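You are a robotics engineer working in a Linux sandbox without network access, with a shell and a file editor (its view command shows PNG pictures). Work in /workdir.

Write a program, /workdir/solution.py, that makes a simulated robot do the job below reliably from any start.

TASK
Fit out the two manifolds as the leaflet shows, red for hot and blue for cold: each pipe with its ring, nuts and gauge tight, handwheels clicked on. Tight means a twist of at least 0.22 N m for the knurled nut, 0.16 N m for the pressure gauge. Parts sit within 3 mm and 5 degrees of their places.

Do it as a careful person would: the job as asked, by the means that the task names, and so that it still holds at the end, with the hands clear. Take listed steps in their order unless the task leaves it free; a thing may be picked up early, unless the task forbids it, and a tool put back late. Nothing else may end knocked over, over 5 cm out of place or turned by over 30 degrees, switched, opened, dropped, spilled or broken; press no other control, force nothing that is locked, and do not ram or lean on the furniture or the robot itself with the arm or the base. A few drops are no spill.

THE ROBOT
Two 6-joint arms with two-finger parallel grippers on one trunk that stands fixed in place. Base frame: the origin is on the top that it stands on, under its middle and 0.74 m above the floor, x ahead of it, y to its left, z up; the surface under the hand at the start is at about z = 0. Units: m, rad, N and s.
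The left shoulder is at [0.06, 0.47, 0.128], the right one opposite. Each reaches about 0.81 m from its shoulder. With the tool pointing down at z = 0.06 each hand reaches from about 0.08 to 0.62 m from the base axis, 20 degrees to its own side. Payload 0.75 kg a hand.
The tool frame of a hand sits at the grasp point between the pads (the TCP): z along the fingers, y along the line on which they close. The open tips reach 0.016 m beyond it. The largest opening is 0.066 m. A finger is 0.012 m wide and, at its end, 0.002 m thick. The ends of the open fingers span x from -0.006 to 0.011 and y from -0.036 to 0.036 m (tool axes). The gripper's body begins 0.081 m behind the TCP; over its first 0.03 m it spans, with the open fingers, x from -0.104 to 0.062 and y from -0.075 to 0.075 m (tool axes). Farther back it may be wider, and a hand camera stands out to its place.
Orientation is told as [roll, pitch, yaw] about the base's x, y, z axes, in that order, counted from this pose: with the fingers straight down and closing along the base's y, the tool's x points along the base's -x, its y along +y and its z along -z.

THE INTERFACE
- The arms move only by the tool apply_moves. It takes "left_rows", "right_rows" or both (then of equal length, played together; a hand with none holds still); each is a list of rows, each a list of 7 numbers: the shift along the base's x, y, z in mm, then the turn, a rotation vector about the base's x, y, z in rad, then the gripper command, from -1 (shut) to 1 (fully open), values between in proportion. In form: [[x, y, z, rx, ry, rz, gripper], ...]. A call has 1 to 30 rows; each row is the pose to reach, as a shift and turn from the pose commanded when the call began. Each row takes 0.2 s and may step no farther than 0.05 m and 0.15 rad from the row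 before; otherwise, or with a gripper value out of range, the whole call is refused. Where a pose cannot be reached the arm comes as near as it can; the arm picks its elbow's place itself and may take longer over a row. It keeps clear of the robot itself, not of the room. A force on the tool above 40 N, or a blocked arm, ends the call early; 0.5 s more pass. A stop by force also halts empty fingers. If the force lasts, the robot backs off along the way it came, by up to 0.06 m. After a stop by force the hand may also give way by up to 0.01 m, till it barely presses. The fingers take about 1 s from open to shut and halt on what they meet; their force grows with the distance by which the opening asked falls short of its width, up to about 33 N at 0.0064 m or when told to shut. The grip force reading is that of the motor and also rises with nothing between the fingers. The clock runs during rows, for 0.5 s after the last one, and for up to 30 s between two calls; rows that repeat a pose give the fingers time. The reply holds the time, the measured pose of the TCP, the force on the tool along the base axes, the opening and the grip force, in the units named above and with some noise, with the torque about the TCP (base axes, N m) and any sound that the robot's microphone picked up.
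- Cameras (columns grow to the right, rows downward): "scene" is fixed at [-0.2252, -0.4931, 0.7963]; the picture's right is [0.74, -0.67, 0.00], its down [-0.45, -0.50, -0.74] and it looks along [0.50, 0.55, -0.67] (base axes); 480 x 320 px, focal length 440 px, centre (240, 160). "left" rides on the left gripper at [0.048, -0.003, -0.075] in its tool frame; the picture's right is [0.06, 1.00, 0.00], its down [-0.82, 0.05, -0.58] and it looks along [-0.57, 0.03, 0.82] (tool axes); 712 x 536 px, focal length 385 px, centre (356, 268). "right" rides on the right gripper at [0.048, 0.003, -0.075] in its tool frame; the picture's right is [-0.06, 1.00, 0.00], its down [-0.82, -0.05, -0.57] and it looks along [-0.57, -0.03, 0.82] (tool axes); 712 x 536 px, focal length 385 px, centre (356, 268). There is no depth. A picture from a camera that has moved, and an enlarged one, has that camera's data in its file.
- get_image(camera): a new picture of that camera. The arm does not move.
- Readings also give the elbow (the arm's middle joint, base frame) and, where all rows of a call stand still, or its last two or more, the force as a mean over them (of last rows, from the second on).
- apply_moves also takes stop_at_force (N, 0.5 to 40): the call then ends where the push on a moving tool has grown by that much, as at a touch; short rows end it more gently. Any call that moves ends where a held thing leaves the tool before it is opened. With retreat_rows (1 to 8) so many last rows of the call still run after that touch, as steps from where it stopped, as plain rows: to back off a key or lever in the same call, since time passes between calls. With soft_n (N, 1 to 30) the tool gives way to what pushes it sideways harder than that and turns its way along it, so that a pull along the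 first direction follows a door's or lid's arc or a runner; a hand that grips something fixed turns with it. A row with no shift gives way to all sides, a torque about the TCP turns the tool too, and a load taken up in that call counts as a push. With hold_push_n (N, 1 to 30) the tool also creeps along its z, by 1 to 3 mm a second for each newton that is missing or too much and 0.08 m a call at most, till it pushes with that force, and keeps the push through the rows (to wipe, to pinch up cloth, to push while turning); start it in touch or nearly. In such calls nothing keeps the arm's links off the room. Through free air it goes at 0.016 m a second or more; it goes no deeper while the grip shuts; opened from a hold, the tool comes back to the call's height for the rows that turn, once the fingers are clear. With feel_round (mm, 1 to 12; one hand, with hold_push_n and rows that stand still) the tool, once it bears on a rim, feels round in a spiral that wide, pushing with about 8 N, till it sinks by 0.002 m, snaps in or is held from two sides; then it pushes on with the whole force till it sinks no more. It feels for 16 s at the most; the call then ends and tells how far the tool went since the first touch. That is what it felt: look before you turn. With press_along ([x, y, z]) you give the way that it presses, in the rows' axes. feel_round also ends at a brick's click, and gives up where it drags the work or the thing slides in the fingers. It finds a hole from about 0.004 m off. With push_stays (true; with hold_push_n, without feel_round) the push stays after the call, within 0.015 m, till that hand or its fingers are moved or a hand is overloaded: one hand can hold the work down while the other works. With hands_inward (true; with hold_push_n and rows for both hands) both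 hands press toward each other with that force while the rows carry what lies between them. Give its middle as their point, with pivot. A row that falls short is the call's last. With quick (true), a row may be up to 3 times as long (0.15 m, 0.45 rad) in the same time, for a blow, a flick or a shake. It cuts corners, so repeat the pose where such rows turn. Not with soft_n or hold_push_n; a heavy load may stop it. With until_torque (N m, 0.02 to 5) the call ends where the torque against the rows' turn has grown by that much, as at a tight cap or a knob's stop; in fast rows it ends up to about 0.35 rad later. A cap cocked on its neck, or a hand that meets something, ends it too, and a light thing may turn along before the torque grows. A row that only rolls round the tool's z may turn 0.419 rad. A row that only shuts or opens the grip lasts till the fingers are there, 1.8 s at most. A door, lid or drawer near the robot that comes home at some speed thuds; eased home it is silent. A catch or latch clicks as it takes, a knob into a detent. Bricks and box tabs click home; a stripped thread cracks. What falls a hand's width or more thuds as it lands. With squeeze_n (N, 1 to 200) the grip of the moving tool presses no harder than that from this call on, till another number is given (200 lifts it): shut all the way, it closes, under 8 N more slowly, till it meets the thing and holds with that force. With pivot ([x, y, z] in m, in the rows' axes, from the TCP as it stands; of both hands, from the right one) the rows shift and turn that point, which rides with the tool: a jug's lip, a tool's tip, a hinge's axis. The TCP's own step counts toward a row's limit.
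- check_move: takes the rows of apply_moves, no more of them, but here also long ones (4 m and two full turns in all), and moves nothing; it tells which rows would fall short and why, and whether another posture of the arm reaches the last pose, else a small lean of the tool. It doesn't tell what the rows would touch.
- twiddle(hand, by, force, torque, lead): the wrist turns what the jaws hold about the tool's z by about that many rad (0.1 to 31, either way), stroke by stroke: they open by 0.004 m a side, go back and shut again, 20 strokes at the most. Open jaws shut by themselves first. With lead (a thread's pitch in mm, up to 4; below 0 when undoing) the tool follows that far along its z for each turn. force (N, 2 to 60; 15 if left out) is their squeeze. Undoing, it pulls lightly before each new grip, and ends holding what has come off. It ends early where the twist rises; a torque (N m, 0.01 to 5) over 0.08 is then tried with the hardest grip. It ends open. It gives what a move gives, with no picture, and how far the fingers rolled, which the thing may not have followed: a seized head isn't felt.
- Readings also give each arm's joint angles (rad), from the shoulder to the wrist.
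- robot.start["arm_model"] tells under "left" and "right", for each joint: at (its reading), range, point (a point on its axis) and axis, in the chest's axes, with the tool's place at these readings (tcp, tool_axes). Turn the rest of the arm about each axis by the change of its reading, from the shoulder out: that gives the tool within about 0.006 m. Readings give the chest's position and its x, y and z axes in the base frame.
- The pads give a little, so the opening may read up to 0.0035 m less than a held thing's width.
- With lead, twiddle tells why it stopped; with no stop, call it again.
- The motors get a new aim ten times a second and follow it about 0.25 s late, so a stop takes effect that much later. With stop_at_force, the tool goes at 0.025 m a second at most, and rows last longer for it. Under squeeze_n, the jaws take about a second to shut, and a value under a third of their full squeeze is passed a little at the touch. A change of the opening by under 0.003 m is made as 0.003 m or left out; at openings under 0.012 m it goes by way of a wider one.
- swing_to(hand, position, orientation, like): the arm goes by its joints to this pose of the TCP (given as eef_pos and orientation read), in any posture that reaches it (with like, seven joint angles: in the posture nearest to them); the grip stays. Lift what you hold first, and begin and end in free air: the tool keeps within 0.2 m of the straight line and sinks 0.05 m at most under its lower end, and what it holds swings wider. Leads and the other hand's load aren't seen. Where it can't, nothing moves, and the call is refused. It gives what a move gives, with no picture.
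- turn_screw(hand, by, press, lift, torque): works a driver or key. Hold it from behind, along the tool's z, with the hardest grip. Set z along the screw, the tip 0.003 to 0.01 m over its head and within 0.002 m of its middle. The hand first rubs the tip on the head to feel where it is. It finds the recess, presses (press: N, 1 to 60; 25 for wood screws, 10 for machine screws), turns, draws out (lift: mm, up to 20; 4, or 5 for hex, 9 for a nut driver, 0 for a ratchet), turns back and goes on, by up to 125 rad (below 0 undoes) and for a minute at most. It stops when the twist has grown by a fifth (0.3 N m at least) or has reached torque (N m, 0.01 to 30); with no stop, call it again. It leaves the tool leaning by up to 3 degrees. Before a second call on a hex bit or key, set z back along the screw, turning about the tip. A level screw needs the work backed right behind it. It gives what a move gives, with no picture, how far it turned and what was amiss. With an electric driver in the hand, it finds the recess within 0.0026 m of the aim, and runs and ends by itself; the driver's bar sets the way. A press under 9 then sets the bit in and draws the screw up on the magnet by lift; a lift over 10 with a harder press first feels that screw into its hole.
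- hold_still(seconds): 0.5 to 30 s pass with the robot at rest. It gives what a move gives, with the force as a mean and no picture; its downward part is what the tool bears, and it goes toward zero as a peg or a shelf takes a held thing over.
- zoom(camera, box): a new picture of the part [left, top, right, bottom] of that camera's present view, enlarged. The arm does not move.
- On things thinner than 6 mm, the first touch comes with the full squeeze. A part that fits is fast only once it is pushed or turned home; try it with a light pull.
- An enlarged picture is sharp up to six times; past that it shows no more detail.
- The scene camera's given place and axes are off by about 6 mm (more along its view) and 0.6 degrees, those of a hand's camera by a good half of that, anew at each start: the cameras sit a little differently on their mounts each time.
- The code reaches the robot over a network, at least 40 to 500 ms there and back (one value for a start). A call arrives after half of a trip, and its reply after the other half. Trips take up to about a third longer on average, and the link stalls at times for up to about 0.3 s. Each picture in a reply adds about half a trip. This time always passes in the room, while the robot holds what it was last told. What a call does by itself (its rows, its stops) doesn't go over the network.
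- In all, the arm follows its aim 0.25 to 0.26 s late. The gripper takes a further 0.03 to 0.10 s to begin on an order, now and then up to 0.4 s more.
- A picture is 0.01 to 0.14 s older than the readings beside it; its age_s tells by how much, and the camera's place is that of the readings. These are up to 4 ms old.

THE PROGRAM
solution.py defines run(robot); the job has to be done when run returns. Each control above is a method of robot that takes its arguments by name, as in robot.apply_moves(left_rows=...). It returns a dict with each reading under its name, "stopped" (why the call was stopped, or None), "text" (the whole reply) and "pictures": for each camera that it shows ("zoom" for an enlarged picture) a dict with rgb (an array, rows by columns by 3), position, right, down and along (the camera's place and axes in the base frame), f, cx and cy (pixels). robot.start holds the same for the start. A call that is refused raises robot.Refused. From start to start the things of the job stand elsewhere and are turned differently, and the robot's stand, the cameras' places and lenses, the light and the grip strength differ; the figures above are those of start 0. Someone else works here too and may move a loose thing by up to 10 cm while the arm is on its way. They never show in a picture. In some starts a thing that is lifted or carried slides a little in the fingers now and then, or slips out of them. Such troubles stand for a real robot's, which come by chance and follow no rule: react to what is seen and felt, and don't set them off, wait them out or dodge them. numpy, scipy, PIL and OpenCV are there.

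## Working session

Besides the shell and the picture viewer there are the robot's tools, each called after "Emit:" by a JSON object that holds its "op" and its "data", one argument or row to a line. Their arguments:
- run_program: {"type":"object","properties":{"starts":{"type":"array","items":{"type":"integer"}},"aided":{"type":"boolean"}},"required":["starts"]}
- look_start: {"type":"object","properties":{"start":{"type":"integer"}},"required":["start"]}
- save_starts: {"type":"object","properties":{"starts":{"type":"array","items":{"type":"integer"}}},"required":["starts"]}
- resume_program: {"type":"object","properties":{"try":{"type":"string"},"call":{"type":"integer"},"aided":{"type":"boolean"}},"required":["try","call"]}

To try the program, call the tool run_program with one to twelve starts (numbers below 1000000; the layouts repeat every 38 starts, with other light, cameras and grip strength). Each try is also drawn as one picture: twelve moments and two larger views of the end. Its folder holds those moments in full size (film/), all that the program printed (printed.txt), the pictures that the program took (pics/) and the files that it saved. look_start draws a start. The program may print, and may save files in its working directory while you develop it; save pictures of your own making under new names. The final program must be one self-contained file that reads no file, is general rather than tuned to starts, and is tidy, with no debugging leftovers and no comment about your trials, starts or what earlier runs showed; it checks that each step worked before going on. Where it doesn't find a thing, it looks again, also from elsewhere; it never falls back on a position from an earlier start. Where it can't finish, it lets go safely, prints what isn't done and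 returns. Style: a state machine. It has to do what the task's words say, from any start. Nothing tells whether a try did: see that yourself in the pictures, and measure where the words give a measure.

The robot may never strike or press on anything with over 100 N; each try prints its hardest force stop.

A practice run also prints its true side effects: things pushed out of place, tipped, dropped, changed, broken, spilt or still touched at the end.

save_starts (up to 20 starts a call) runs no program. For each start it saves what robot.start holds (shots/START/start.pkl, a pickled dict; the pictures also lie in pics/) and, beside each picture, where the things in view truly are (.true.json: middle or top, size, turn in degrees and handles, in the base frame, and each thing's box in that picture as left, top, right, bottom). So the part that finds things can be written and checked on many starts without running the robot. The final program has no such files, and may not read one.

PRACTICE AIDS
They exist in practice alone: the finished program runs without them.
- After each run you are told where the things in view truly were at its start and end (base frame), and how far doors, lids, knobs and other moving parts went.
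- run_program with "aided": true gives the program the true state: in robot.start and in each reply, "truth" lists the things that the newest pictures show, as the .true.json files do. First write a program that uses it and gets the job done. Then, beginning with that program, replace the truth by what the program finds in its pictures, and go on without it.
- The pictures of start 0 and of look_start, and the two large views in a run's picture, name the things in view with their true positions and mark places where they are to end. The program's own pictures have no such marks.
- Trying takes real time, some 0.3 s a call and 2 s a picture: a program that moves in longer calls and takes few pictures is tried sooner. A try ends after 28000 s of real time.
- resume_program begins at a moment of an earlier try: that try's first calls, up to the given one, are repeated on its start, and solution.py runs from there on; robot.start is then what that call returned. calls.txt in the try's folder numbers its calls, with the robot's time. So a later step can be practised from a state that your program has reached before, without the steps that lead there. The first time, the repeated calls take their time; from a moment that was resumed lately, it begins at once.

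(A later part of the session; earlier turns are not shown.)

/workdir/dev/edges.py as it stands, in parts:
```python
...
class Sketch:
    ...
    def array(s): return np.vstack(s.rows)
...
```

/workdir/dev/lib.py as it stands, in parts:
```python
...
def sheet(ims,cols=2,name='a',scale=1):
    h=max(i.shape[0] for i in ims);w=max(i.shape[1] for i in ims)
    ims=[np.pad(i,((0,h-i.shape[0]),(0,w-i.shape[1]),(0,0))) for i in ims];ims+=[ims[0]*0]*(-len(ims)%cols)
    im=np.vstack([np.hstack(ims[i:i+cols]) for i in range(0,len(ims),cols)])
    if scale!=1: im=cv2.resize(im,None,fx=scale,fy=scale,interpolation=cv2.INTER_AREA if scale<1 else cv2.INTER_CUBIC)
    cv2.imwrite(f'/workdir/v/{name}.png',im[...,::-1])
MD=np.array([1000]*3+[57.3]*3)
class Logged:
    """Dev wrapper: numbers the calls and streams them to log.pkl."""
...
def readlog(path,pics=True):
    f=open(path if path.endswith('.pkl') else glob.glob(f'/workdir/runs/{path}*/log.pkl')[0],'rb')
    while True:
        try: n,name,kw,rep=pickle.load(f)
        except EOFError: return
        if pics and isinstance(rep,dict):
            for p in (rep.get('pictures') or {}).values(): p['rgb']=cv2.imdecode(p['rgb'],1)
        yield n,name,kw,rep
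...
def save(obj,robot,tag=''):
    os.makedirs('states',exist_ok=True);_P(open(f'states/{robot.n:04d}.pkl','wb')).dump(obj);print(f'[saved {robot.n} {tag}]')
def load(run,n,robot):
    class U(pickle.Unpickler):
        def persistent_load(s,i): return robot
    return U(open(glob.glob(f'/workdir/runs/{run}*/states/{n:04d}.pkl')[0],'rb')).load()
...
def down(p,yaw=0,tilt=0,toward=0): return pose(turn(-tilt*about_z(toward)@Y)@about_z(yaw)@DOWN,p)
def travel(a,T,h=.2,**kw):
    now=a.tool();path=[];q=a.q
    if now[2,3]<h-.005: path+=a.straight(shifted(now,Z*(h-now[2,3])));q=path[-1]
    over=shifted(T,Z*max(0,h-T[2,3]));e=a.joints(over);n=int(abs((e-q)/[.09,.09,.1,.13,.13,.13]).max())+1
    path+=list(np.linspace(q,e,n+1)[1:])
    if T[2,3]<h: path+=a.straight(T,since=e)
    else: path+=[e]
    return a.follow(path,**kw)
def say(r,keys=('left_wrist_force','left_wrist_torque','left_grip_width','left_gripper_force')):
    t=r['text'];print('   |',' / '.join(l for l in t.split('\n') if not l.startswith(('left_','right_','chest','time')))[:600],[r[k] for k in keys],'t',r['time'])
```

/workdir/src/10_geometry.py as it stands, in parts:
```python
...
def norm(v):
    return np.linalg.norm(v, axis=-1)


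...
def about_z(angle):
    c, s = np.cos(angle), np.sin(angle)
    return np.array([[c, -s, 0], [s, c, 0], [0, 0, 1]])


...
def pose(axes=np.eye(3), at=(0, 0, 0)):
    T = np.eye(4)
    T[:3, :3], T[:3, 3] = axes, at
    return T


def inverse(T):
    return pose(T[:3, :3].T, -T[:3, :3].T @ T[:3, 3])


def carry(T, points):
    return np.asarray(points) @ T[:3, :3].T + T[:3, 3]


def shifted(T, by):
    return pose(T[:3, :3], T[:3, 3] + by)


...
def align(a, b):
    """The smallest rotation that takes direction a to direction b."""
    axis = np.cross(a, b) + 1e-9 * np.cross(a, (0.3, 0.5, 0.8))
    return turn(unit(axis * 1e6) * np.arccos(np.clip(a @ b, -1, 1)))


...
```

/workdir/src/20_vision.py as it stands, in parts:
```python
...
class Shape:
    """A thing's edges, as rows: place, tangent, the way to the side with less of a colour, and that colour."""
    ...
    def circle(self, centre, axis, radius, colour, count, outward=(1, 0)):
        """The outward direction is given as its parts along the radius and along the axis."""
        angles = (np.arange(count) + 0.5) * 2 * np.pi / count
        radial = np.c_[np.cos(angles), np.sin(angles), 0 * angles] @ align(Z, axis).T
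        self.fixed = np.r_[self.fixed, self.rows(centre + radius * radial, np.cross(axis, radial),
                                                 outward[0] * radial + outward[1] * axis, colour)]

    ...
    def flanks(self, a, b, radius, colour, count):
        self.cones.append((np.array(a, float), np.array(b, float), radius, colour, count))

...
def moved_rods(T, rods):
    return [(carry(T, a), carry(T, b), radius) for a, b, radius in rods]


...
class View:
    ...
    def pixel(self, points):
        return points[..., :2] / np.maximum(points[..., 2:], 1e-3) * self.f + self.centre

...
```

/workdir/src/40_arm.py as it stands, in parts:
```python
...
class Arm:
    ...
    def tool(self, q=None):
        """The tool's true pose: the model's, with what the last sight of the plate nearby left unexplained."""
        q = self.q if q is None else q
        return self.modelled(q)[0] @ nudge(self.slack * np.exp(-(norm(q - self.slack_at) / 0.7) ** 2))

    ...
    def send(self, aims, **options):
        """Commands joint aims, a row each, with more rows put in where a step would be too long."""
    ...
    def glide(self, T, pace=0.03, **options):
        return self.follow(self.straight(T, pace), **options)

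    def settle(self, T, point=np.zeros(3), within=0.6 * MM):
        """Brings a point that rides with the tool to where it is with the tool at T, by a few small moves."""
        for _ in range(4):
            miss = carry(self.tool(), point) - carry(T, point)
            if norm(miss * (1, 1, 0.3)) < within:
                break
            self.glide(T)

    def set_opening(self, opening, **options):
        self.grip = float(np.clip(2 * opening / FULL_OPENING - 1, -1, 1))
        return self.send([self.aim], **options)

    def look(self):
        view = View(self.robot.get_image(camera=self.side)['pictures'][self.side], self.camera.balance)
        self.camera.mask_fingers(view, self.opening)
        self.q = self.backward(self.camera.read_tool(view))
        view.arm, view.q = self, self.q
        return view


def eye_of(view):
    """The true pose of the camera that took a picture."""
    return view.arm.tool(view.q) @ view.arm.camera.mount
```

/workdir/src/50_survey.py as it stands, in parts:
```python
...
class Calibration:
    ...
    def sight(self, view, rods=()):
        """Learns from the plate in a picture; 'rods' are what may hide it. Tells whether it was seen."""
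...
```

Emit:
{"op": "run_program", "data": {
  "starts": [0,2],
  "aided": true
}}

```text
start 0: the program ran to its end; ended at 66 s after 34 calls; force stops 0; side effects: none; picture: runs/010_start0/film.png
truly, at the start (base frame, m): pipe stub middle [0.265, 0.315, 0.044], turned -90.0 degrees; copper ring middle [0.214, 0.367, 0.005], turned -176.0 degrees; pipe stub middle [0.385, 0.315, 0.044], turned -90.0 degrees; copper ring middle [0.262, 0.271, 0.005], turned -174.0 degrees; pipe stub middle [0.445, 0.315, 0.044], turned -90.0 degrees; copper ring middle [0.099, 0.284, 0.005], turned 104.0 degrees; pipe stub middle [0.325, 0.315, 0.044], turned -90.0 degrees; copper ring middle [0.499, 0.126, 0.005], turned -166.0 degrees; knurled nut middle [0.114, -0.122, 0.013], turned -5.0 degrees; knurled nut middle [0.409, -0.127, 0.013], turned -133.0 degrees; knurled nut middle [0.167, -0.053, 0.013], turned -20.0 degrees; knurled nut middle [0.494, -0.293, 0.013], turned 101.0 degrees; valve handwheel middle [0.143, 0.104, 0.01], turned 97.0 degrees; valve handwheel middle [0.451, 0.021, 0.01], turned -101.0 degrees; pressure gauge middle [0.312, -0.114, 0.019], turned 99.0 degrees; subpanel cover middle [0.403, -0.46, 0.016], turned -180.0 degrees
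truly, at the end (base frame, m): copper ring middle [0.214, 0.367, 0.005], turned -176.0 degrees; pipe stub middle [0.385, 0.315, 0.044], turned -90.0 degrees; pipe stub middle [0.445, 0.315, 0.044], turned -90.0 degrees; copper ring middle [0.099, 0.284, 0.005], turned 104.0 degrees; pipe stub middle [0.325, 0.315, 0.044], turned -90.0 degrees; copper ring middle [0.499, 0.126, 0.005], turned -166.0 degrees; knurled nut middle [0.114, -0.122, 0.013], turned -5.0 degrees; knurled nut middle [0.409, -0.127, 0.013], turned -133.0 degrees; knurled nut middle [0.167, -0.053, 0.013], turned -20.0 degrees; knurled nut middle [0.494, -0.293, 0.013], turned 101.0 degrees; valve handwheel middle [0.143, 0.104, 0.01], turned 97.0 degrees; valve handwheel middle [0.451, 0.021, 0.01], turned -101.0 degrees; pressure gauge middle [0.312, -0.114, 0.019], turned 99.0 degrees; subpanel cover middle [0.403, -0.46, 0.016], turned -180.0 degrees; cable entry middle [0.225, -0.34, 0.017], turned -90.0 degrees; breaker schedule card middle [0.622, -0.405, 0.059], turned -90.0 degrees
2 True innov  slack [ 0. -0.  0. -0. -0. -0.] miss 
4 True innov [ 4.51 -0.49  1.3  -0.07 -0.   -0.13] slack [ 0.05  0.1   0.02 -0.01 -0.01 -0.05] miss [-1.43 -4.2   1.44  0.04  0.05 -1.76]
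6 True innov [ 0.16  0.21  0.02  0.07  0.07 -0.08] slack [ 0.09  0.02 -0.01  0.02  0.02 -0.04] miss [-0.02  1.72  1.91  0.3   0.21  0.09]
8 True innov [ 0.27  0.4  -0.09  0.14  0.18 -0.1 ] slack [ 0.12  0.11 -0.02  0.05  0.05 -0.07] miss [ 1.01  0.1   0.55  0.37 -0.01 -0.11]
10 True innov [ 0.46  0.25  0.04  0.05 -0.   -0.09] slack [ 0.26  0.09  0.02  0.02  0.01 -0.06] miss [-0.65  0.46  0.07  0.24 -0.17  0.13]
12 True innov [ 0.21  0.12 -0.19  0.09 -0.06 -0.03] slack [ 0.11  0.01 -0.14  0.04 -0.02 -0.03] miss [ 0.74  0.   -1.76 -0.12  0.34 -0.1 ]
14 True innov [-0.53  0.76  0.46  0.04 -0.11 -0.03] slack [-0.46  0.37  0.28 -0.01 -0.07 -0.03] miss [ 0.05  0.58 -0.5  -0.   -0.23 -0.  ]
16 True innov [-0.01  0.06  0.02  0.17 -0.16 -0.01] slack [-0.09 -0.07 -0.01  0.08 -0.07 -0.01] miss [ 0.22 -0.5  -0.83 -0.19 -0.14  0.16]
18 True innov [ 0.1   0.41 -0.05  0.18 -0.11  0.  ] slack [-0.01  0.15 -0.06  0.07 -0.04 -0.01] miss [ 0.61 -0.62  0.31  0.03 -0.19  0.12]
20 True innov [-0.5  -0.59 -0.76  0.12 -0.05 -0.05] slack [-0.39 -0.35 -0.55  0.08 -0.05 -0.04] miss [ 0.37 -1.    0.8   0.08  0.23 -0.27]
22 True innov [-0.1  -0.03 -0.25  0.08 -0.03  0.04] slack [-0.1  -0.07 -0.11  0.03 -0.01  0.02] miss [-1.22  1.07 -3.34  0.13 -0.2   0.1 ]
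[323.6   96.84  13.59] [ -0.    10.96  -2.77  61.95  -4.18 -42.53  -6.95   6.53  69.22   4.26   0.    -0.     0.87] [[-1.43  2.6  -0.57 -2.5   2.03 -2.33]
 [ 1.42  0.48  9.14  2.62 -1.02  2.34]]
[saved 22 ]
pipe stub 24 [362.04 154.11] [ 0.3  -0.69 -0.97  0.28 -0.01  0.17]
copper ring 27 [359.89 185.2 ] [-0.77  0.21 -1.63  0.02 -0.14  0.13]
knurled nut 30 [362.58 185.42] [ 0.4  -0.78  2.5   0.13  0.47  0.07]
valve handwheel 33 [359.85 184.27] [-0.02  0.15  0.53  0.03  0.01  0.14]
[saved 34 ]

start 2: the program ran to its end; ended at 57 s after 31 calls; force stops 0; side effects: none; picture: runs/010_start2/film.png
truly, at the start (base frame, m): pipe stub middle [0.265, 0.415, 0.044], turned -90.0 degrees; copper ring middle [0.247, 0.501, 0.005], turned -136.0 degrees; pipe stub middle [0.385, 0.415, 0.044], turned -90.0 degrees; copper ring middle [0.477, 0.29, 0.005], turned 71.0 degrees; pipe stub middle [0.445, 0.415, 0.044], turned -90.0 degrees; pipe stub middle [0.325, 0.415, 0.044], turned -90.0 degrees; copper ring middle [0.507, 0.374, 0.005], turned 42.0 degrees; knurled nut middle [0.409, -0.103, 0.013], turned -6.0 degrees; knurled nut middle [0.293, -0.212, 0.013], turned 169.0 degrees; knurled nut middle [0.157, 0.139, 0.013], turned 88.0 degrees; knurled nut middle [0.346, -0.058, 0.013], turned -94.0 degrees; valve handwheel middle [0.113, -0.008, 0.01], turned -122.0 degrees; valve handwheel middle [0.437, 0.158, 0.01], turned -161.0 degrees; pressure gauge middle [0.494, -0.135, 0.019], turned -63.0 degrees; neutral bar middle [0.225, -0.415, 0.012], turned 0.0 degrees; cable entry middle [0.225, -0.31, 0.017], turned -90.0 degrees
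truly, at the end (base frame, m): pipe stub middle [0.265, 0.415, 0.044], turned -90.0 degrees; pipe stub middle [0.385, 0.415, 0.044], turned -90.0 degrees; pipe stub middle [0.445, 0.415, 0.044], turned -90.0 degrees; pipe stub middle [0.325, 0.415, 0.044], turned -90.0 degrees; knurled nut middle [0.409, -0.103, 0.013], turned -6.0 degrees; knurled nut middle [0.293, -0.212, 0.013], turned 169.0 degrees; knurled nut middle [0.346, -0.058, 0.013], turned -94.0 degrees; valve handwheel middle [0.113, -0.008, 0.01], turned -122.0 degrees; valve handwheel middle [0.437, 0.158, 0.01], turned -161.0 degrees; pressure gauge middle [0.494, -0.135, 0.019], turned -63.0 degrees; cable entry middle [0.225, -0.24, 0.017], turned -90.0 degrees; cable entry middle [0.225, -0.31, 0.017], turned -90.0 degrees; neutral bar middle [0.225, -0.415, 0.012], turned 0.0 degrees; subpanel cover middle [0.403, -0.36, 0.016], turned -180.0 degrees
2 True innov  slack [ 0. -0.  0. -0. -0. -0.] miss 
4 True innov [ 0.16 -1.   -0.09  0.01  0.04 -0.18] slack [ 0.   -0.05  0.01  0.01 -0.01 -0.06] miss [ 0.49 -0.86  0.11  0.3   0.05 -1.18]
6 True innov [-0.66 -0.59  0.22  0.15 -0.12 -0.09] slack [-0.09 -0.06  0.02  0.03 -0.02 -0.03] miss [-1.04  0.9  -0.26 -0.25  0.01 -0.81]
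8 True innov [ 0.45  0.33 -0.37  0.22  0.05 -0.07] slack [ 0.09  0.07 -0.19  0.07  0.02 -0.05] miss [ 0.94  1.81  0.83 -0.03  0.23 -0.32]
10 True innov [-0.23  0.35 -0.09  0.03 -0.12 -0.05] slack [-0.2   0.2  -0.08  0.   -0.05 -0.03] miss [ 0.07 -1.6   0.39  0.22  0.11 -0.18]
12 True innov [ 0.28  0.11  0.2   0.07 -0.15 -0.02] slack [ 0.1   0.02  0.11  0.03 -0.06 -0.02] miss [ 1.2  -1.12  0.23  0.16  0.43  0.3 ]
14 True innov [-0.01  0.58  0.3   0.05 -0.1  -0.02] slack [-0.06  0.24  0.16  0.01 -0.04 -0.02] miss [ 0.43  0.32  0.17 -0.17 -0.27 -0.28]
16 True innov [ 0.12  0.33  0.05  0.14 -0.19 -0.01] slack [-0.02  0.12  0.    0.06 -0.07 -0.01] miss [ 0.76 -0.77 -0.96 -0.07 -0.06 -0.25]
18 True innov [ 0.07  0.17  0.27  0.15 -0.2   0.01] slack [-0.08  0.01  0.13  0.07 -0.07 -0.  ] miss [ 0.33 -1.21 -0.05  0.08 -0.13  0.15]
20 True innov [-0.04 -0.46 -0.5   0.09 -0.14 -0.02] slack [-0.11 -0.21 -0.31  0.05 -0.05 -0.02] miss [ 0.69 -0.44 -0.03 -0.09  0.08 -0.34]
22 True innov [-0.44  0.    0.18  0.02 -0.03  0.03] slack [-0.31 -0.08  0.1   0.01 -0.03  0.02] miss [ 1.31 -1.5   1.01  0.05  0.09  0.1 ]
[319.87 193.88   7.28] [  0.     7.35  -1.21  36.93  -8.34 -44.7  -17.79   7.23 -79.18 -80.49   0.    -0.     0.65] [[-2.34  2.68 -0.93 -2.5   0.34 -4.21]
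 [ 1.16  0.9  10.57  2.56 -0.39  1.06]]
[saved 22 ]
pipe stub 24 [356.45 151.75] [ 0.14  0.96 -2.12  0.02 -0.19  0.18]
knurled nut 27 [358.79 179.14] [-0.26  0.48 -1.34  0.02  0.16  0.28]
valve handwheel 30 [359.36 192.05] [ 2.23  0.07  0.5  -0.18  0.36  0.32]
[saved 31 ]
```

```bash
cd /workdir/dev; cat > t2.py <<'EOF'
from lib import *
ims=[rep['pictures']['zoom']['rgb'] for n,name,kw,rep in readlog('010_start0') if name=='zoom']
sheet([(255*(i/255)**.7).astype(np.uint8) for i in ims])
EOF
python3 t2.py
```

```text
(no output)
```

View /workdir/v/a.png

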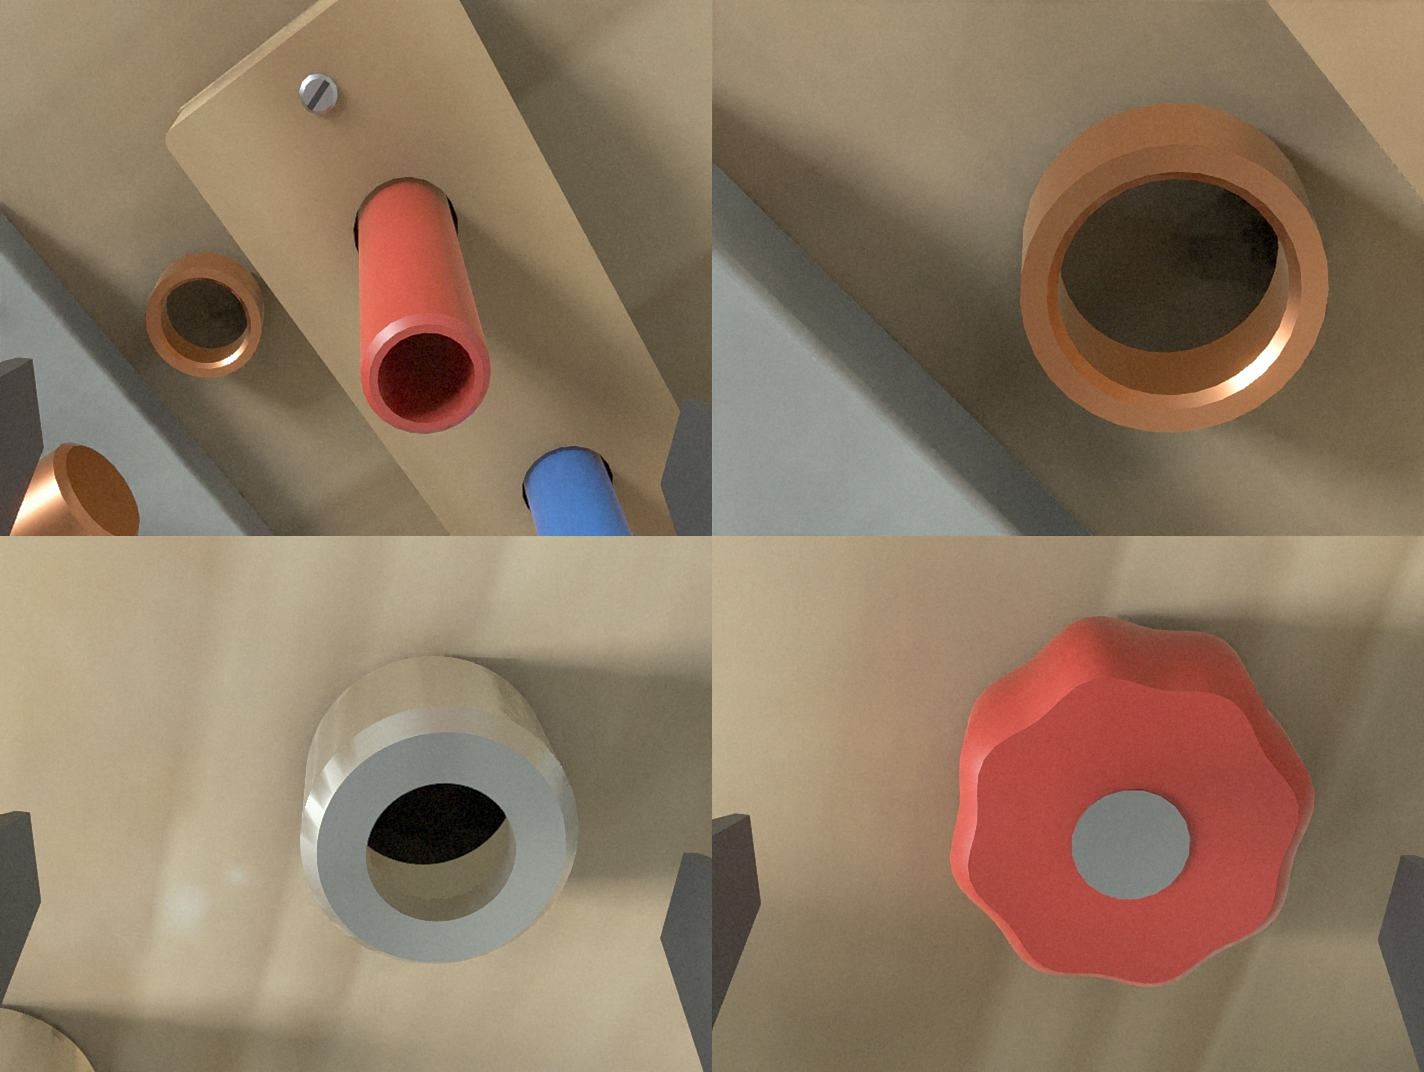

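```bash
cd /workdir
cat > src/35_parts.py <<'EOF'
# ---------------------------------------------------------------- the loose parts, about their middles, z up

def pipe_shape(colour):
    shape = Shape()
    shape.flanks(-0.038 * Z, 0.038 * Z, 0.008, colour, 24)
    shape.rod(-0.04 * Z, 0.04 * Z, 0.0076)
    for end in (1, -1):
        shape.circle(0.04 * end * Z, Z, 0.00575, DARK, 24)
        shape.circle(0.039 * end * Z, Z, 0.008, ANY, 24)
    return shape


def ring_shape():
    shape = Shape()
    shape.rod(-0.0045 * Z, 0.0045 * Z, 0.011)
    for end in (1, -1):
        shape.circle(0.0045 * end * Z, Z, 0.011, ANY, 36)
        shape.circle(0.0045 * end * Z, Z, 0.0091, ANY, 24)
    return shape


def nut_shape():
    shape = Shape()
    shape.rod(-0.0125 * Z, 0.0125 * Z, 0.0145)
    shape.circle(0.0125 * Z, Z, 0.0142, ANY, 40)
    shape.circle(0.0125 * Z, Z, 0.0085, ANY, 32)
    return shape


def wheel_shape(colour):
    shape = Shape()
    shape.rod(-0.0095 * Z, 0.0085 * Z, 0.02)
    shape.circle(0.0095 * Z, Z, 0.007, COOL if colour == RED else RED, 32)
    return shape


EOF
cat > solution.py <<'EOF'
import sys;sys.path.insert(0,'/workdir/dev')
from lib import *
def run(robot):
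    robot=Logged(robot,22);arms,cal,truth=load('010_start0',22,robot);a=arms[0];P=cal.plate
    def zoom(v,p,w):
        u=v.pixel(carry(inverse(eye_of(v)),p));x0=int(np.clip(u[0]-w*4/3,0,712-w*8/3));y0=int(np.clip(u[1]-w,0,536-2*w));robot.zoom(camera='left',box=[x0,y0,x0+int(w*8/3),y0+2*w])
    for p in ((-.046,.1,.09),(-.046,-.115,.075),(-.046,.03,.075)):
        p=carry(P,p);travel(a,down(p+[-.02,0,.04],0,.3),.15,rest=True);v=a.look();cal.sight(v);zoom(v,p,60)
    c=carry(P,(-.05,.225,.044));S=pipe_shape(RED)
    a.grip=0.
    travel(a,down(c+[0,0,.07]),.15,rest=True);v=a.look();cal.sight(v);E=eye_of(v)
    f=v.fit(S,inverse(E)@pose(at=c),np.diag([.003,.003,.002,.02,.02,0]));W=E@f.T;print('pipe',f.share,f.found,gap(pose(at=c),W)*MD)
    G=down(W[:3,3]+[.002,0,.025]);a.glide(shifted(G,.035*Z));a.settle(shifted(G,.035*Z));a.glide(G,.012);print(gap(G,a.tool())*MD)
    save((arms,cal,W),robot,'before grip')
    say(a.set_opening(0));print(gap(G,a.tool())*MD);H=inverse(a.tool())@W
    say(a.glide(shifted(a.tool(),.03*Z),.008));say(a.glide(shifted(a.tool(),.06*Z),rest=True))
    v=a.look();cal.sight(v);f=v.fit(S,inverse(a.camera.mount)@H,np.diag([.002,.002,.002,.05,.05,0]));H2=a.camera.mount@f.T;print('inhand',f.share,gap(H,H2)*MD,H2[:3,3]*1000,H2[:3,2]*57.3)
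    save((arms,cal,H2),robot,'held')
    seat=carry(P,(.046,.03,PORT_TOP));R=align(DOWN@H2[:3,2],Z)@DOWN;tip=carry(H2,-.04*Z)
    T=pose(R,seat+.008*Z-R@tip);travel(a,T,.17,rest=True);v=a.look();print(cal.sight(v,moved_rods(inverse(cal.plate)@a.tool()@H2,S.rods)),a.slack*MD)
    seat=carry(cal.plate,(.046,.03,PORT_TOP));T=pose(R,seat+.004*Z-R@tip);a.settle(T,tip);print('tip',(carry(a.tool(),tip)-seat)*1000)
    save((arms,cal,H2),robot,'over')
    for k in range(6):
        T=shifted(T,-.005*Z);say(a.glide(T));print('tip',(carry(a.tool(),tip)-seat)*1000)
    v=a.look();print([t for t in robot.truth if t['name']=='pipe stub'])
    say(a.send([a.aim]*10,hold_push_n=20));print('tip',(carry(a.tool(),tip)-seat)*1000)
    v=a.look();print([t for t in robot.truth if t['name']=='pipe stub'])
    say(a.set_opening(.03));a.glide(shifted(a.tool(),.06*Z),rest=True);v=a.look();print([t for t in robot.truth if t['name']=='pipe stub'])
    save((arms,cal,H2),robot,'done')
EOF
```

```text
(no output)
```

Emit:
{"op": "resume_program", "data": {
  "try": "010_start0",
  "call": 22,
  "aided": true
}}

```text
start 0: the program ran to its end; ended at 95 s after 36 calls; force stops 0; side effects: none; picture: runs/011_start0/film.png
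truly, at the start (base frame, m): pipe stub middle [0.265, 0.315, 0.044], turned -90.0 degrees; copper ring middle [0.214, 0.367, 0.005], turned -176.0 degrees; pipe stub middle [0.385, 0.315, 0.044], turned -90.0 degrees; copper ring middle [0.262, 0.271, 0.005], turned -174.0 degrees; pipe stub middle [0.445, 0.315, 0.044], turned -90.0 degrees; copper ring middle [0.099, 0.284, 0.005], turned 104.0 degrees; pipe stub middle [0.325, 0.315, 0.044], turned -90.0 degrees; copper ring middle [0.499, 0.126, 0.005], turned -166.0 degrees; knurled nut middle [0.114, -0.122, 0.013], turned -5.0 degrees; knurled nut middle [0.409, -0.127, 0.013], turned -133.0 degrees; knurled nut middle [0.167, -0.053, 0.013], turned -20.0 degrees; knurled nut middle [0.494, -0.293, 0.013], turned 101.0 degrees; valve handwheel middle [0.143, 0.104, 0.01], turned 97.0 degrees; valve handwheel middle [0.451, 0.021, 0.01], turned -101.0 degrees; pressure gauge middle [0.312, -0.114, 0.019], turned 99.0 degrees; subpanel cover middle [0.403, -0.46, 0.016], turned -180.0 degrees
truly, at the end (base frame, m): pipe stub middle [0.361, 0.119, 0.1], turned -91.0 degrees; copper ring middle [0.214, 0.367, 0.005], turned -176.0 degrees; pipe stub middle [0.385, 0.315, 0.044], turned -90.0 degrees; copper ring middle [0.262, 0.271, 0.005], turned -174.0 degrees; pipe stub middle [0.445, 0.315, 0.044], turned -90.0 degrees; copper ring middle [0.099, 0.284, 0.005], turned 104.0 degrees; pipe stub middle [0.325, 0.315, 0.044], turned -90.0 degrees; copper ring middle [0.499, 0.126, 0.005], turned -166.0 degrees; knurled nut middle [0.114, -0.122, 0.013], turned -5.0 degrees; knurled nut middle [0.409, -0.127, 0.013], turned -133.0 degrees; knurled nut middle [0.167, -0.053, 0.013], turned -20.0 degrees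; knurled nut middle [0.494, -0.293, 0.013], turned 101.0 degrees; valve handwheel middle [0.143, 0.104, 0.01], turned 97.0 degrees; valve handwheel middle [0.451, 0.021, 0.01], turned -101.0 degrees; pressure gauge middle [0.312, -0.114, 0.019], turned 99.0 degrees; leaflet middle [0.634, 0.071, 0.133], turned -93.0 degrees
.0144, 33.2] t 84.2
tip [ -0.57  -0.34 -11.47]
   | left joints allow a turn about the tool's z of: [3.84, -2.269] [[3.2, -3.2, 5.7], [0.2, 0.25, -0.01], 0.0144, 33.2] t 85.3
tip [ -0.72  -0.24 -15.19]
   | left joints allow a turn about the tool's z of: [3.84, -2.269] [[8.6, -8.0, 18.3], [0.49, 0.43, -0.04], 0.0144, 33.0] t 86.5
tip [  0.72  -1.37 -17.91]
   | left joints allow a turn about the tool's z of: [3.84, -2.269] [[6.6, -6.6, 21.1], [0.54, 0.41, -0.03], 0.0146, 33.2] t 87.6
tip [  2.04  -1.57 -18.09]
[{'name': 'pipe stub', 'centre': [0.361, 0.119, 0.1], 'size': [0.016, 0.016, 0.08], 'yaw': -90.0, 'tilt': 0, 'foot_top_z': [0.06, 0.14]}, {'name': 'pipe stub', 'centre': [0.385, 0.315, 0.044], 'size': [0.016, 0.016, 0.08], 'yaw': -90.0, 'tilt': 0, 'foot_top_z': [0.004, 0.084]}, {'name': 'pipe stub', 'centre': [0.445, 0.315, 0.044], 'size': [0.016, 0.016, 0.08], 'yaw': -90.0, 'tilt': 0, 'foot_top_z': [0.004, 0.084]}, {'name': 'pipe stub', 'centre': [0.325, 0.315, 0.044], 'size': [0.016, 0.016, 0.08], 'yaw': -90.0, 'tilt': 0, 'foot_top_z': [0.004, 0.084]}]
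   | left joints allow a turn about the tool's z of: [3.84, -2.269] [[5.2, -4.3, 27.5], [0.62, 0.38, -0.02], 0.0146, 33.0] t 90.8
tip [  3.26  -1.99 -18.47]
[{'name': 'pipe stub', 'centre': [0.362, 0.119, 0.1], 'size': [0.016, 0.016, 0.08], 'yaw': -91.0, 'tilt': 1, 'foot_top_z': [0.06, 0.14]}, {'name': 'pipe stub', 'centre': [0.385, 0.315, 0.044], 'size': [0.016, 0.016, 0.08], 'yaw': -90.0, 'tilt': 0, 'foot_top_z': [0.004, 0.084]}, {'name': 'pipe stub', 'centre': [0.445, 0.315, 0.044], 'size': [0.016, 0.016, 0.08], 'yaw': -90.0, 'tilt': 0, 'foot_top_z': [0.004, 0.084]}, {'name': 'pipe stub', 'centre': [0.325, 0.315, 0.044], 'size': [0.016, 0.016, 0.08], 'yaw': -90.0, 'tilt': 0, 'foot_top_z': [0.004, 0.084]}]
   | left joints allow a turn about the tool's z of: [3.84, -2.269] [[1.6, -2.4, 4.9], [0.31, 0.17, -0.06], 0.0296, 0.1] t 92.4
[{'name': 'pipe stub', 'centre': [0.361, 0.119, 0.1], 'size': [0.016, 0.016, 0.08], 'yaw': -91.0, 'tilt': 0, 'foot_top_z': [0.06, 0.14]}, {'name': 'pipe stub', 'centre': [0.385, 0.315, 0.044], 'size': [0.016, 0.016, 0.08], 'yaw': -90.0, 'tilt': 0, 'foot_top_z': [0.004, 0.084]}, {'name': 'pipe stub', 'centre': [0.445, 0.315, 0.044], 'size': [0.016, 0.016, 0.08], 'yaw': -90.0, 'tilt': 0, 'foot_top_z': [0.004, 0.084]}, {'name': 'pipe stub', 'centre': [0.325, 0.315, 0.044], 'size': [0.016, 0.016, 0.08], 'yaw': -90.0, 'tilt': 0, 'foot_top_z': [0.004, 0.084]}]
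[saved 58 done]
```

```bash
cd /workdir/dev; cut -c1-220 ../runs/011_start0/printed.txt | head -24; tail -3 ../runs/011_start0/calls.txt; sed -i "s/not l.startswith(('left_','right_','chest','time'))/not l.startswith(('left_','right_','chest','time','left joints','right joints'))/" lib.py
cat > pics.py <<'EOF'
from lib import *
run=sys.argv[1];want=[int(x) for x in sys.argv[2:] if x.isdigit()];opt=dict(x.split('=') for x in sys.argv[2:] if '=' in x)
ims=[];ns=[]
for n,name,kw,rep in readlog(run):
    if name in ('zoom','get_image') and (not want or n in want) and not isinstance(rep,str):
        im=(255*(list(rep['pictures'].values())[0]['rgb']/255)**.7).astype(np.uint8)[:int(opt.get('h',999))];im=im.copy();cv2.putText(im,str(n),(5,25),0,.8,(255,255,0),2);ims.append(im);ns.append(n)
print(ns);sheet(ims,int(opt.get('c',2)),scale=float(opt.get('s',1)))
EOF
python3 pics.py 011 c=3 s=.7 h=440
```

```text
pipe 0.6727272727272727 74 [-0.96  1.75  0.47  0.77 -1.04 -0.  ]
[ 0.61 -0.44 -1.42  0.1   0.16  0.15]
[saved 39 before grip]
   | left joints allow a turn about the tool's z of: [3.491, -2.443] [[0.2, -1.1, 9.3], [0.17, 0.3, -0.03], 0.0144, 33.1] t 70.6
[ 0.73 -0.44 -0.91  0.1   0.16  0.16]
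   | left joints allow a turn about the tool's z of: [3.491, -2.443] [[1.0, -1.6, -10.3], [-0.17, -0.26, 0.0], 0.0144, 32.6] t 72.4
   | left joints allow a turn about the tool's z of: [3.491, -2.443] [[1.9, 0.0, -4.7], [-0.22, -0.14, 0.01], 0.0144, 33.5] t 74.6
inhand 0.6301369863013698 [-1.8  -0.31 -0.88 -0.3   3.01 -0.  ] [ 2.98  0.19 26.84] [ -1.81  -0.57 -57.27]
[saved 43 held]
True [-0.17  0.07 -0.61  0.06 -0.08 -0.03]
tip [0.25 0.39 3.69]
[saved 46 over]
   | left joints allow a turn about the tool's z of: [3.84, -2.269] [[12.9, -14.6, 4.5], [0.33, 0.2, -0.02], 0.0144, 33.4] t 81.8
tip [ 0.07 -0.98  0.57]
   | left joints allow a turn about the tool's z of: [3.84, -2.269] [[1.5, -1.5, 5.8], [0.26, 0.29, 0.03], 0.0144, 33.4] t 83.0
tip [-0.39 -0.69 -7.46]
   | left joints allow a turn about the tool's z of: [3.84, -2.269] [[0.0, -1.1, 5.6], [0.27, 0.2, 0.01], 0.0144, 33.2] t 84.2
tip [ -0.57  -0.34 -11.47]
   | left joints allow a turn about the tool's z of: [3.84, -2.269] [[3.2, -3.2, 5.7], [0.2, 0.25, -0.01], 0.0144, 33.2] t 85.3
tip [ -0.72  -0.24 -15.19]
   | left joints allow a turn about the tool's z of: [3.84, -2.269] [[8.6, -8.0, 18.3], [0.49, 0.43, -0.04], 0.0144, 33.0] t 86.5
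tip [  0.72  -1.37 -17.91]
   | left joints allow a turn about the tool's z of: [3.84, -2.269] [[6.6, -6.6, 21.1], [0.54, 0.41, -0.03], 0.0146, 33.2] t 87.6
tip [  2.04  -1.57 -18.09]
56 92.4 s apply_moves
57 94.6 s apply_moves
58 94.8 s get_image
[24, 25, 27, 28, 30, 31, 33, 43, 45, 53, 55, 58]
```

View /workdir/v/a.png

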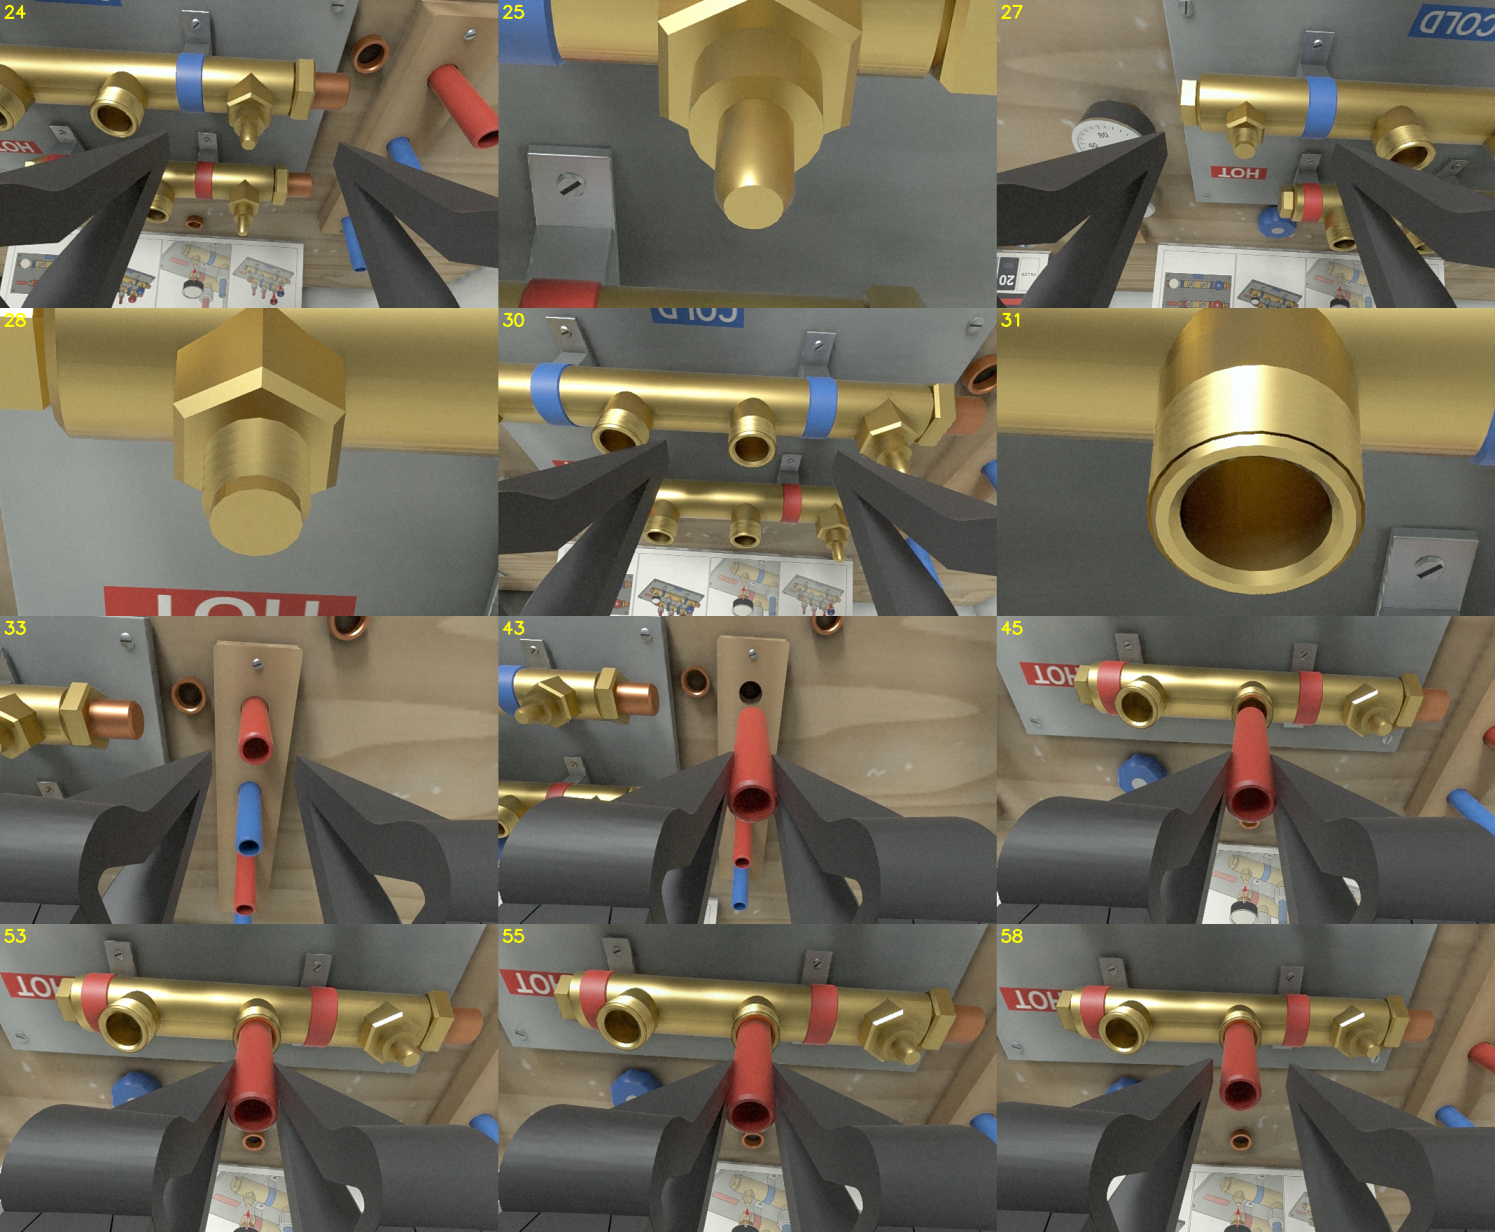

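```bash
cd /workdir
cat > dev/exp.py <<'EOF'
from lib import *
class Exp:
    def __init__(s,robot,arms,cal): s.robot,s.arms,s.cal=robot,arms,cal;s.a=arms[0]
    def tr(s,name,near):
        c=[t for t in s.robot.truth if t['name']==name]
        if not c: return None
        t=min(c,key=lambda t:norm(np.array(t['centre'])-near));return t['centre'],t['foot_top_z'],'yaw',t['yaw'],'tilt',t['tilt']
    def base(s,c,Yr=.315): return carry(s.cal.plate,np.array(c)-(.315,Yr-.225,0))
    def zoom(s,v,p,w):
        u=v.pixel(carry(inverse(eye_of(v)),p));x0=int(np.clip(u[0]-w*4/3,0,712-w*8/3));y0=int(np.clip(u[1]-w,0,536-2*w));s.robot.zoom(camera=s.a.side,box=[x0,y0,x0+int(w*8/3),y0+2*w])
    def pick(s,S,c,yaw,tipz,opening,x=.002,rough=False):
        """tipz: finger tips' height over the part's centre"""
        a=s.a;a.grip=2*opening/.066-1;R=about_z(yaw)@DOWN;off=-R@[x,0,.016]+tipz*Z
        travel(a,pose(R,c+off+.04*Z),.18,rest=True);v=a.look();s.cal.sight(v);E=eye_of(v);W=pose(at=c)
        if not rough:
            f=v.fit(S,inverse(E)@pose(at=c),np.diag([.003,.003,.001,.005,.005,0]),(12,10,8,6,4,3,2,2));W=E@f.T;print('fit',f.share,f.found,gap(pose(at=c),W)*MD);W=pose(at=W[:3,3])
        G=pose(R,W[:3,3]+off);a.glide(shifted(G,.012*Z),.015);a.glide(G,.005);print('at',gap(G,a.tool())*MD)
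        save(s,s.robot,'before grip');say(a.set_opening(0));H=inverse(a.tool())@W
        say(a.glide(shifted(a.tool(),.08*Z),rest=True));v=a.look();s.cal.sight(v);s.zoom(v,(a.tool()@H)[:3,3],120)
        if not rough:
            f=v.fit(S,inverse(a.camera.mount)@H,np.diag([.002,.002,.002,.03,.03,0]));H2=a.camera.mount@f.T;print('inhand',f.share,gap(H,H2)*MD,H2[:3,3]*1000,H2[:3,2]*57.3);H=H2
        s.H=H;s.S=S;save(s,s.robot,'held')
    def over(s,seat,yaw,half,h=.19):
        a=s.a;H=s.H;R=about_z(yaw)@DOWN;R=align(R@H[:3,2],Z)@R;s.tip=carry(H,-half*Z);s.R=R;p=carry(s.cal.plate,seat)
        travel(a,pose(R,p+.008*Z-R@s.tip),h,rest=True);v=a.look();print(s.cal.sight(v,moved_rods(inverse(s.cal.plate)@a.tool()@H,s.S.rods)),a.slack*MD)
        s.seat=carry(s.cal.plate,seat);s.T=pose(R,s.seat+.004*Z-R@s.tip);a.settle(s.T,s.tip);s.where();save(s,s.robot,'over')
    def where(s): print('tip',(carry(s.a.tool(),s.tip)-s.seat)*1000,'q5',round(s.a.q[5],2))
EOF
cat > solution.py <<'EOF'
import sys;sys.path.insert(0,'/workdir/dev')
from exp import *
def run(robot):
    robot=Logged(robot,58);arms,cal,_=load('011_start0',58,robot);e=Exp(robot,arms,cal);a=e.a;near=(.361,.12,.1)
    a.glide(shifted(a.tool(),.03*Z))
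    e.pick(ring_shape(),e.base((.099,.284,.0045)),-1.3,-.003,.036)
    e.over((.046,.03,.14),0,.0045)
    for dz in (-.003,-.01,-.03,-.05,-.058,-.064):
        say(a.glide(shifted(e.T,(dz-.004)*Z),.008));e.where()
        if dz in (-.01,-.064): a.look();print(e.tr('copper ring',near))
    say(a.set_opening(.034));a.glide(shifted(a.tool(),.075*Z),rest=True);a.look();print(e.tr('copper ring',near),e.tr('pipe stub',near))
    a.glide(shifted(a.tool(),.03*Z))
    e.pick(nut_shape(),e.base((.167,-.053,.0125)),-1.3,-.004,.05,0)
    e.over((.046,.03,.14),0,.0125,.2)
    for dz in (-.008,-.015,-.02,-.03,-.05,-.06,-.065,-.07):
        say(a.glide(shifted(e.T,(dz-.004)*Z),.008));e.where()
        if dz in (-.02,-.07): a.look();print(e.tr('knurled nut',near))
    save(e,robot,'nut down')
EOF
```

```text
(no output)
```

Emit:
{"op": "resume_program", "data": {
  "try": "011_start0",
  "call": 58,
  "aided": true
}}

```text
start 0: the program ran to its end; ended at 171 s after 51 calls; force stops 0; side effects: man nut3 is still touched; picture: runs/012_start0/film.png
truly, at the start (base frame, m): pipe stub middle [0.265, 0.315, 0.044], turned -90.0 degrees; copper ring middle [0.214, 0.367, 0.005], turned -176.0 degrees; pipe stub middle [0.385, 0.315, 0.044], turned -90.0 degrees; copper ring middle [0.262, 0.271, 0.005], turned -174.0 degrees; pipe stub middle [0.445, 0.315, 0.044], turned -90.0 degrees; copper ring middle [0.099, 0.284, 0.005], turned 104.0 degrees; pipe stub middle [0.325, 0.315, 0.044], turned -90.0 degrees; copper ring middle [0.499, 0.126, 0.005], turned -166.0 degrees; knurled nut middle [0.114, -0.122, 0.013], turned -5.0 degrees; knurled nut middle [0.409, -0.127, 0.013], turned -133.0 degrees; knurled nut middle [0.167, -0.053, 0.013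], turned -20.0 degrees; knurled nut middle [0.494, -0.293, 0.013], turned 101.0 degrees; valve handwheel middle [0.143, 0.104, 0.01], turned 97.0 degrees; valve handwheel middle [0.451, 0.021, 0.01], turned -101.0 degrees; pressure gauge middle [0.312, -0.114, 0.019], turned 99.0 degrees; subpanel cover middle [0.403, -0.46, 0.016], turned -180.0 degrees
truly, at the end (base frame, m): pipe stub middle [0.364, 0.121, 0.101], turned -90.0 degrees; copper ring middle [0.214, 0.367, 0.005], turned -176.0 degrees; pipe stub middle [0.385, 0.315, 0.044], turned -90.0 degrees; copper ring middle [0.262, 0.271, 0.005], turned -174.0 degrees; pipe stub middle [0.445, 0.315, 0.044], turned -90.0 degrees; copper ring middle [0.314, 0.121, 0.017], turned -34.0 degrees; pipe stub middle [0.325, 0.315, 0.044], turned -90.0 degrees; copper ring middle [0.499, 0.126, 0.005], turned -166.0 degrees; knurled nut middle [0.114, -0.122, 0.013], turned -5.0 degrees; knurled nut middle [0.409, -0.127, 0.013], turned -133.0 degrees; knurled nut middle [0.362, 0.121, 0.103], turned 44.0 degrees; knurled nut middle [0.494, -0.293, 0.013], turned 101.0 degrees; valve handwheel middle [0.143, 0.104, 0.01], turned 97.0 degrees; valve handwheel middle [0.451, 0.021, 0.01], turned -101.0 degrees; pressure gauge middle [0.312, -0.114, 0.019], turned 99.0 degrees; leaflet middle [0.634, 0.071, 0.133], turned -93.0 degrees
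55, 0.47, 0.16], 0.0207, 32.9] t 127.5
tip [-10.71  -5.76 -59.95] q5 -0.8
([0.344, 0.115, 0.087], [0.081, 0.092], 'yaw', -165.0, 'tilt', 3)
   | hardest press of base, trunk or arm so far: 31 N / stops so far: 2 [[5.2, -5.1, 1.5], [0.16, 0.28, 0.0], 0.0336, 0.0] t 129.9
([0.314, 0.121, 0.017], [0.012, 0.021], 'yaw', -34.0, 'tilt', 180) ([0.361, 0.12, 0.1], [0.06, 0.14], 'yaw', -90.0, 'tilt', 0)
fit 1.0 64 [-1.1  -1.12  3.56 -0.17 -0.06  0.  ]
at [ 1.84  1.46  6.65 -0.2  -0.55 -0.1 ]
[saved 89 before grip]
   | hardest press of base, trunk or arm so far: 31 N / stops so far: 2 [[-0.1, 3.5, 4.0], [0.18, 0.18, -0.02], 0.0314, 33.1] t 144.6
   | hardest press of base, trunk or arm so far: 31 N / stops so far: 2 [[1.5, -5.8, -1.6], [-0.03, 0.12, 0.0], 0.0314, 33.5] t 147.0
inhand 0.9848484848484849 [ 1.28  0.9   0.67  0.41 -0.04  0.  ] [-1.55  0.13  3.19] [ -0.76   0.06 -57.29]
[saved 93 held]
True [-0.05 -0.13 -0.63  0.05 -0.07 -0.04]
tip [-1.41  0.51  2.2 ] q5 -0.8
[saved 99 over]
   | hardest press of base, trunk or arm so far: 31 N / stops so far: 2 [[1.7, -2.5, 6.4], [0.29, 0.16, -0.06], 0.0314, 33.0] t 160.2
tip [  3.67   1.77 -17.05] q5 -0.8
   | hardest press of base, trunk or arm so far: 31 N / stops so far: 2 [[13.2, -14.6, 4.2], [0.31, 0.15, -0.05], 0.0314, 32.5] t 161.4
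tip [  0.91  -0.28 -16.96] q5 -0.8
   | hardest press of base, trunk or arm so far: 31 N / stops so far: 2 [[12.1, -12.7, 7.6], [0.35, 0.16, -0.01], 0.0314, 33.2] t 162.5
tip [  0.35  -0.3  -17.27] q5 -0.8
([0.363, 0.12, 0.133], [0.12, 0.145], 'yaw', 53.0, 'tilt', 0)
   | hardest press of base, trunk or arm so far: 31 N / stops so far: 2 [[2.1, -1.5, 22.1], [0.39, 0.16, -0.05], 0.0314, 32.8] t 164.3
tip [  0.71  -2.71 -21.19] q5 -0.8
   | hardest press of base, trunk or arm so far: 31 N / stops so far: 2 [[1.5, -5.8, 23.5], [0.27, 0.18, -0.02], 0.0276, 33.0] t 166.1
tip [  5.13   0.17 -41.46] q5 -0.81
   | hardest press of base, trunk or arm so far: 31 N / stops so far: 2 [[-0.5, 0.9, 5.8], [0.21, 0.08, -0.01], 0.027, 33.1] t 167.7
tip [ -1.79   1.13 -72.87] q5 -0.81
   | hardest press of base, trunk or arm so far: 31 N / stops so far: 2 [[8.7, -13.9, -2.7], [0.25, 0.13, -0.01], 0.027, 32.7] t 169.0
tip [  0.11   1.12 -69.71] q5 -0.8
   | hardest press of base, trunk or arm so far: 31 N / stops so far: 2 [[12.4, -15.1, 0.0], [0.2, 0.27, 0.0], 0.027, 32.8] t 170.2
tip [  0.25   1.15 -70.68] q5 -0.81
([0.362, 0.121, 0.103], [0.085, 0.121], 'yaw', 44.0, 'tilt', 15)
[saved 109 nut down]
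```

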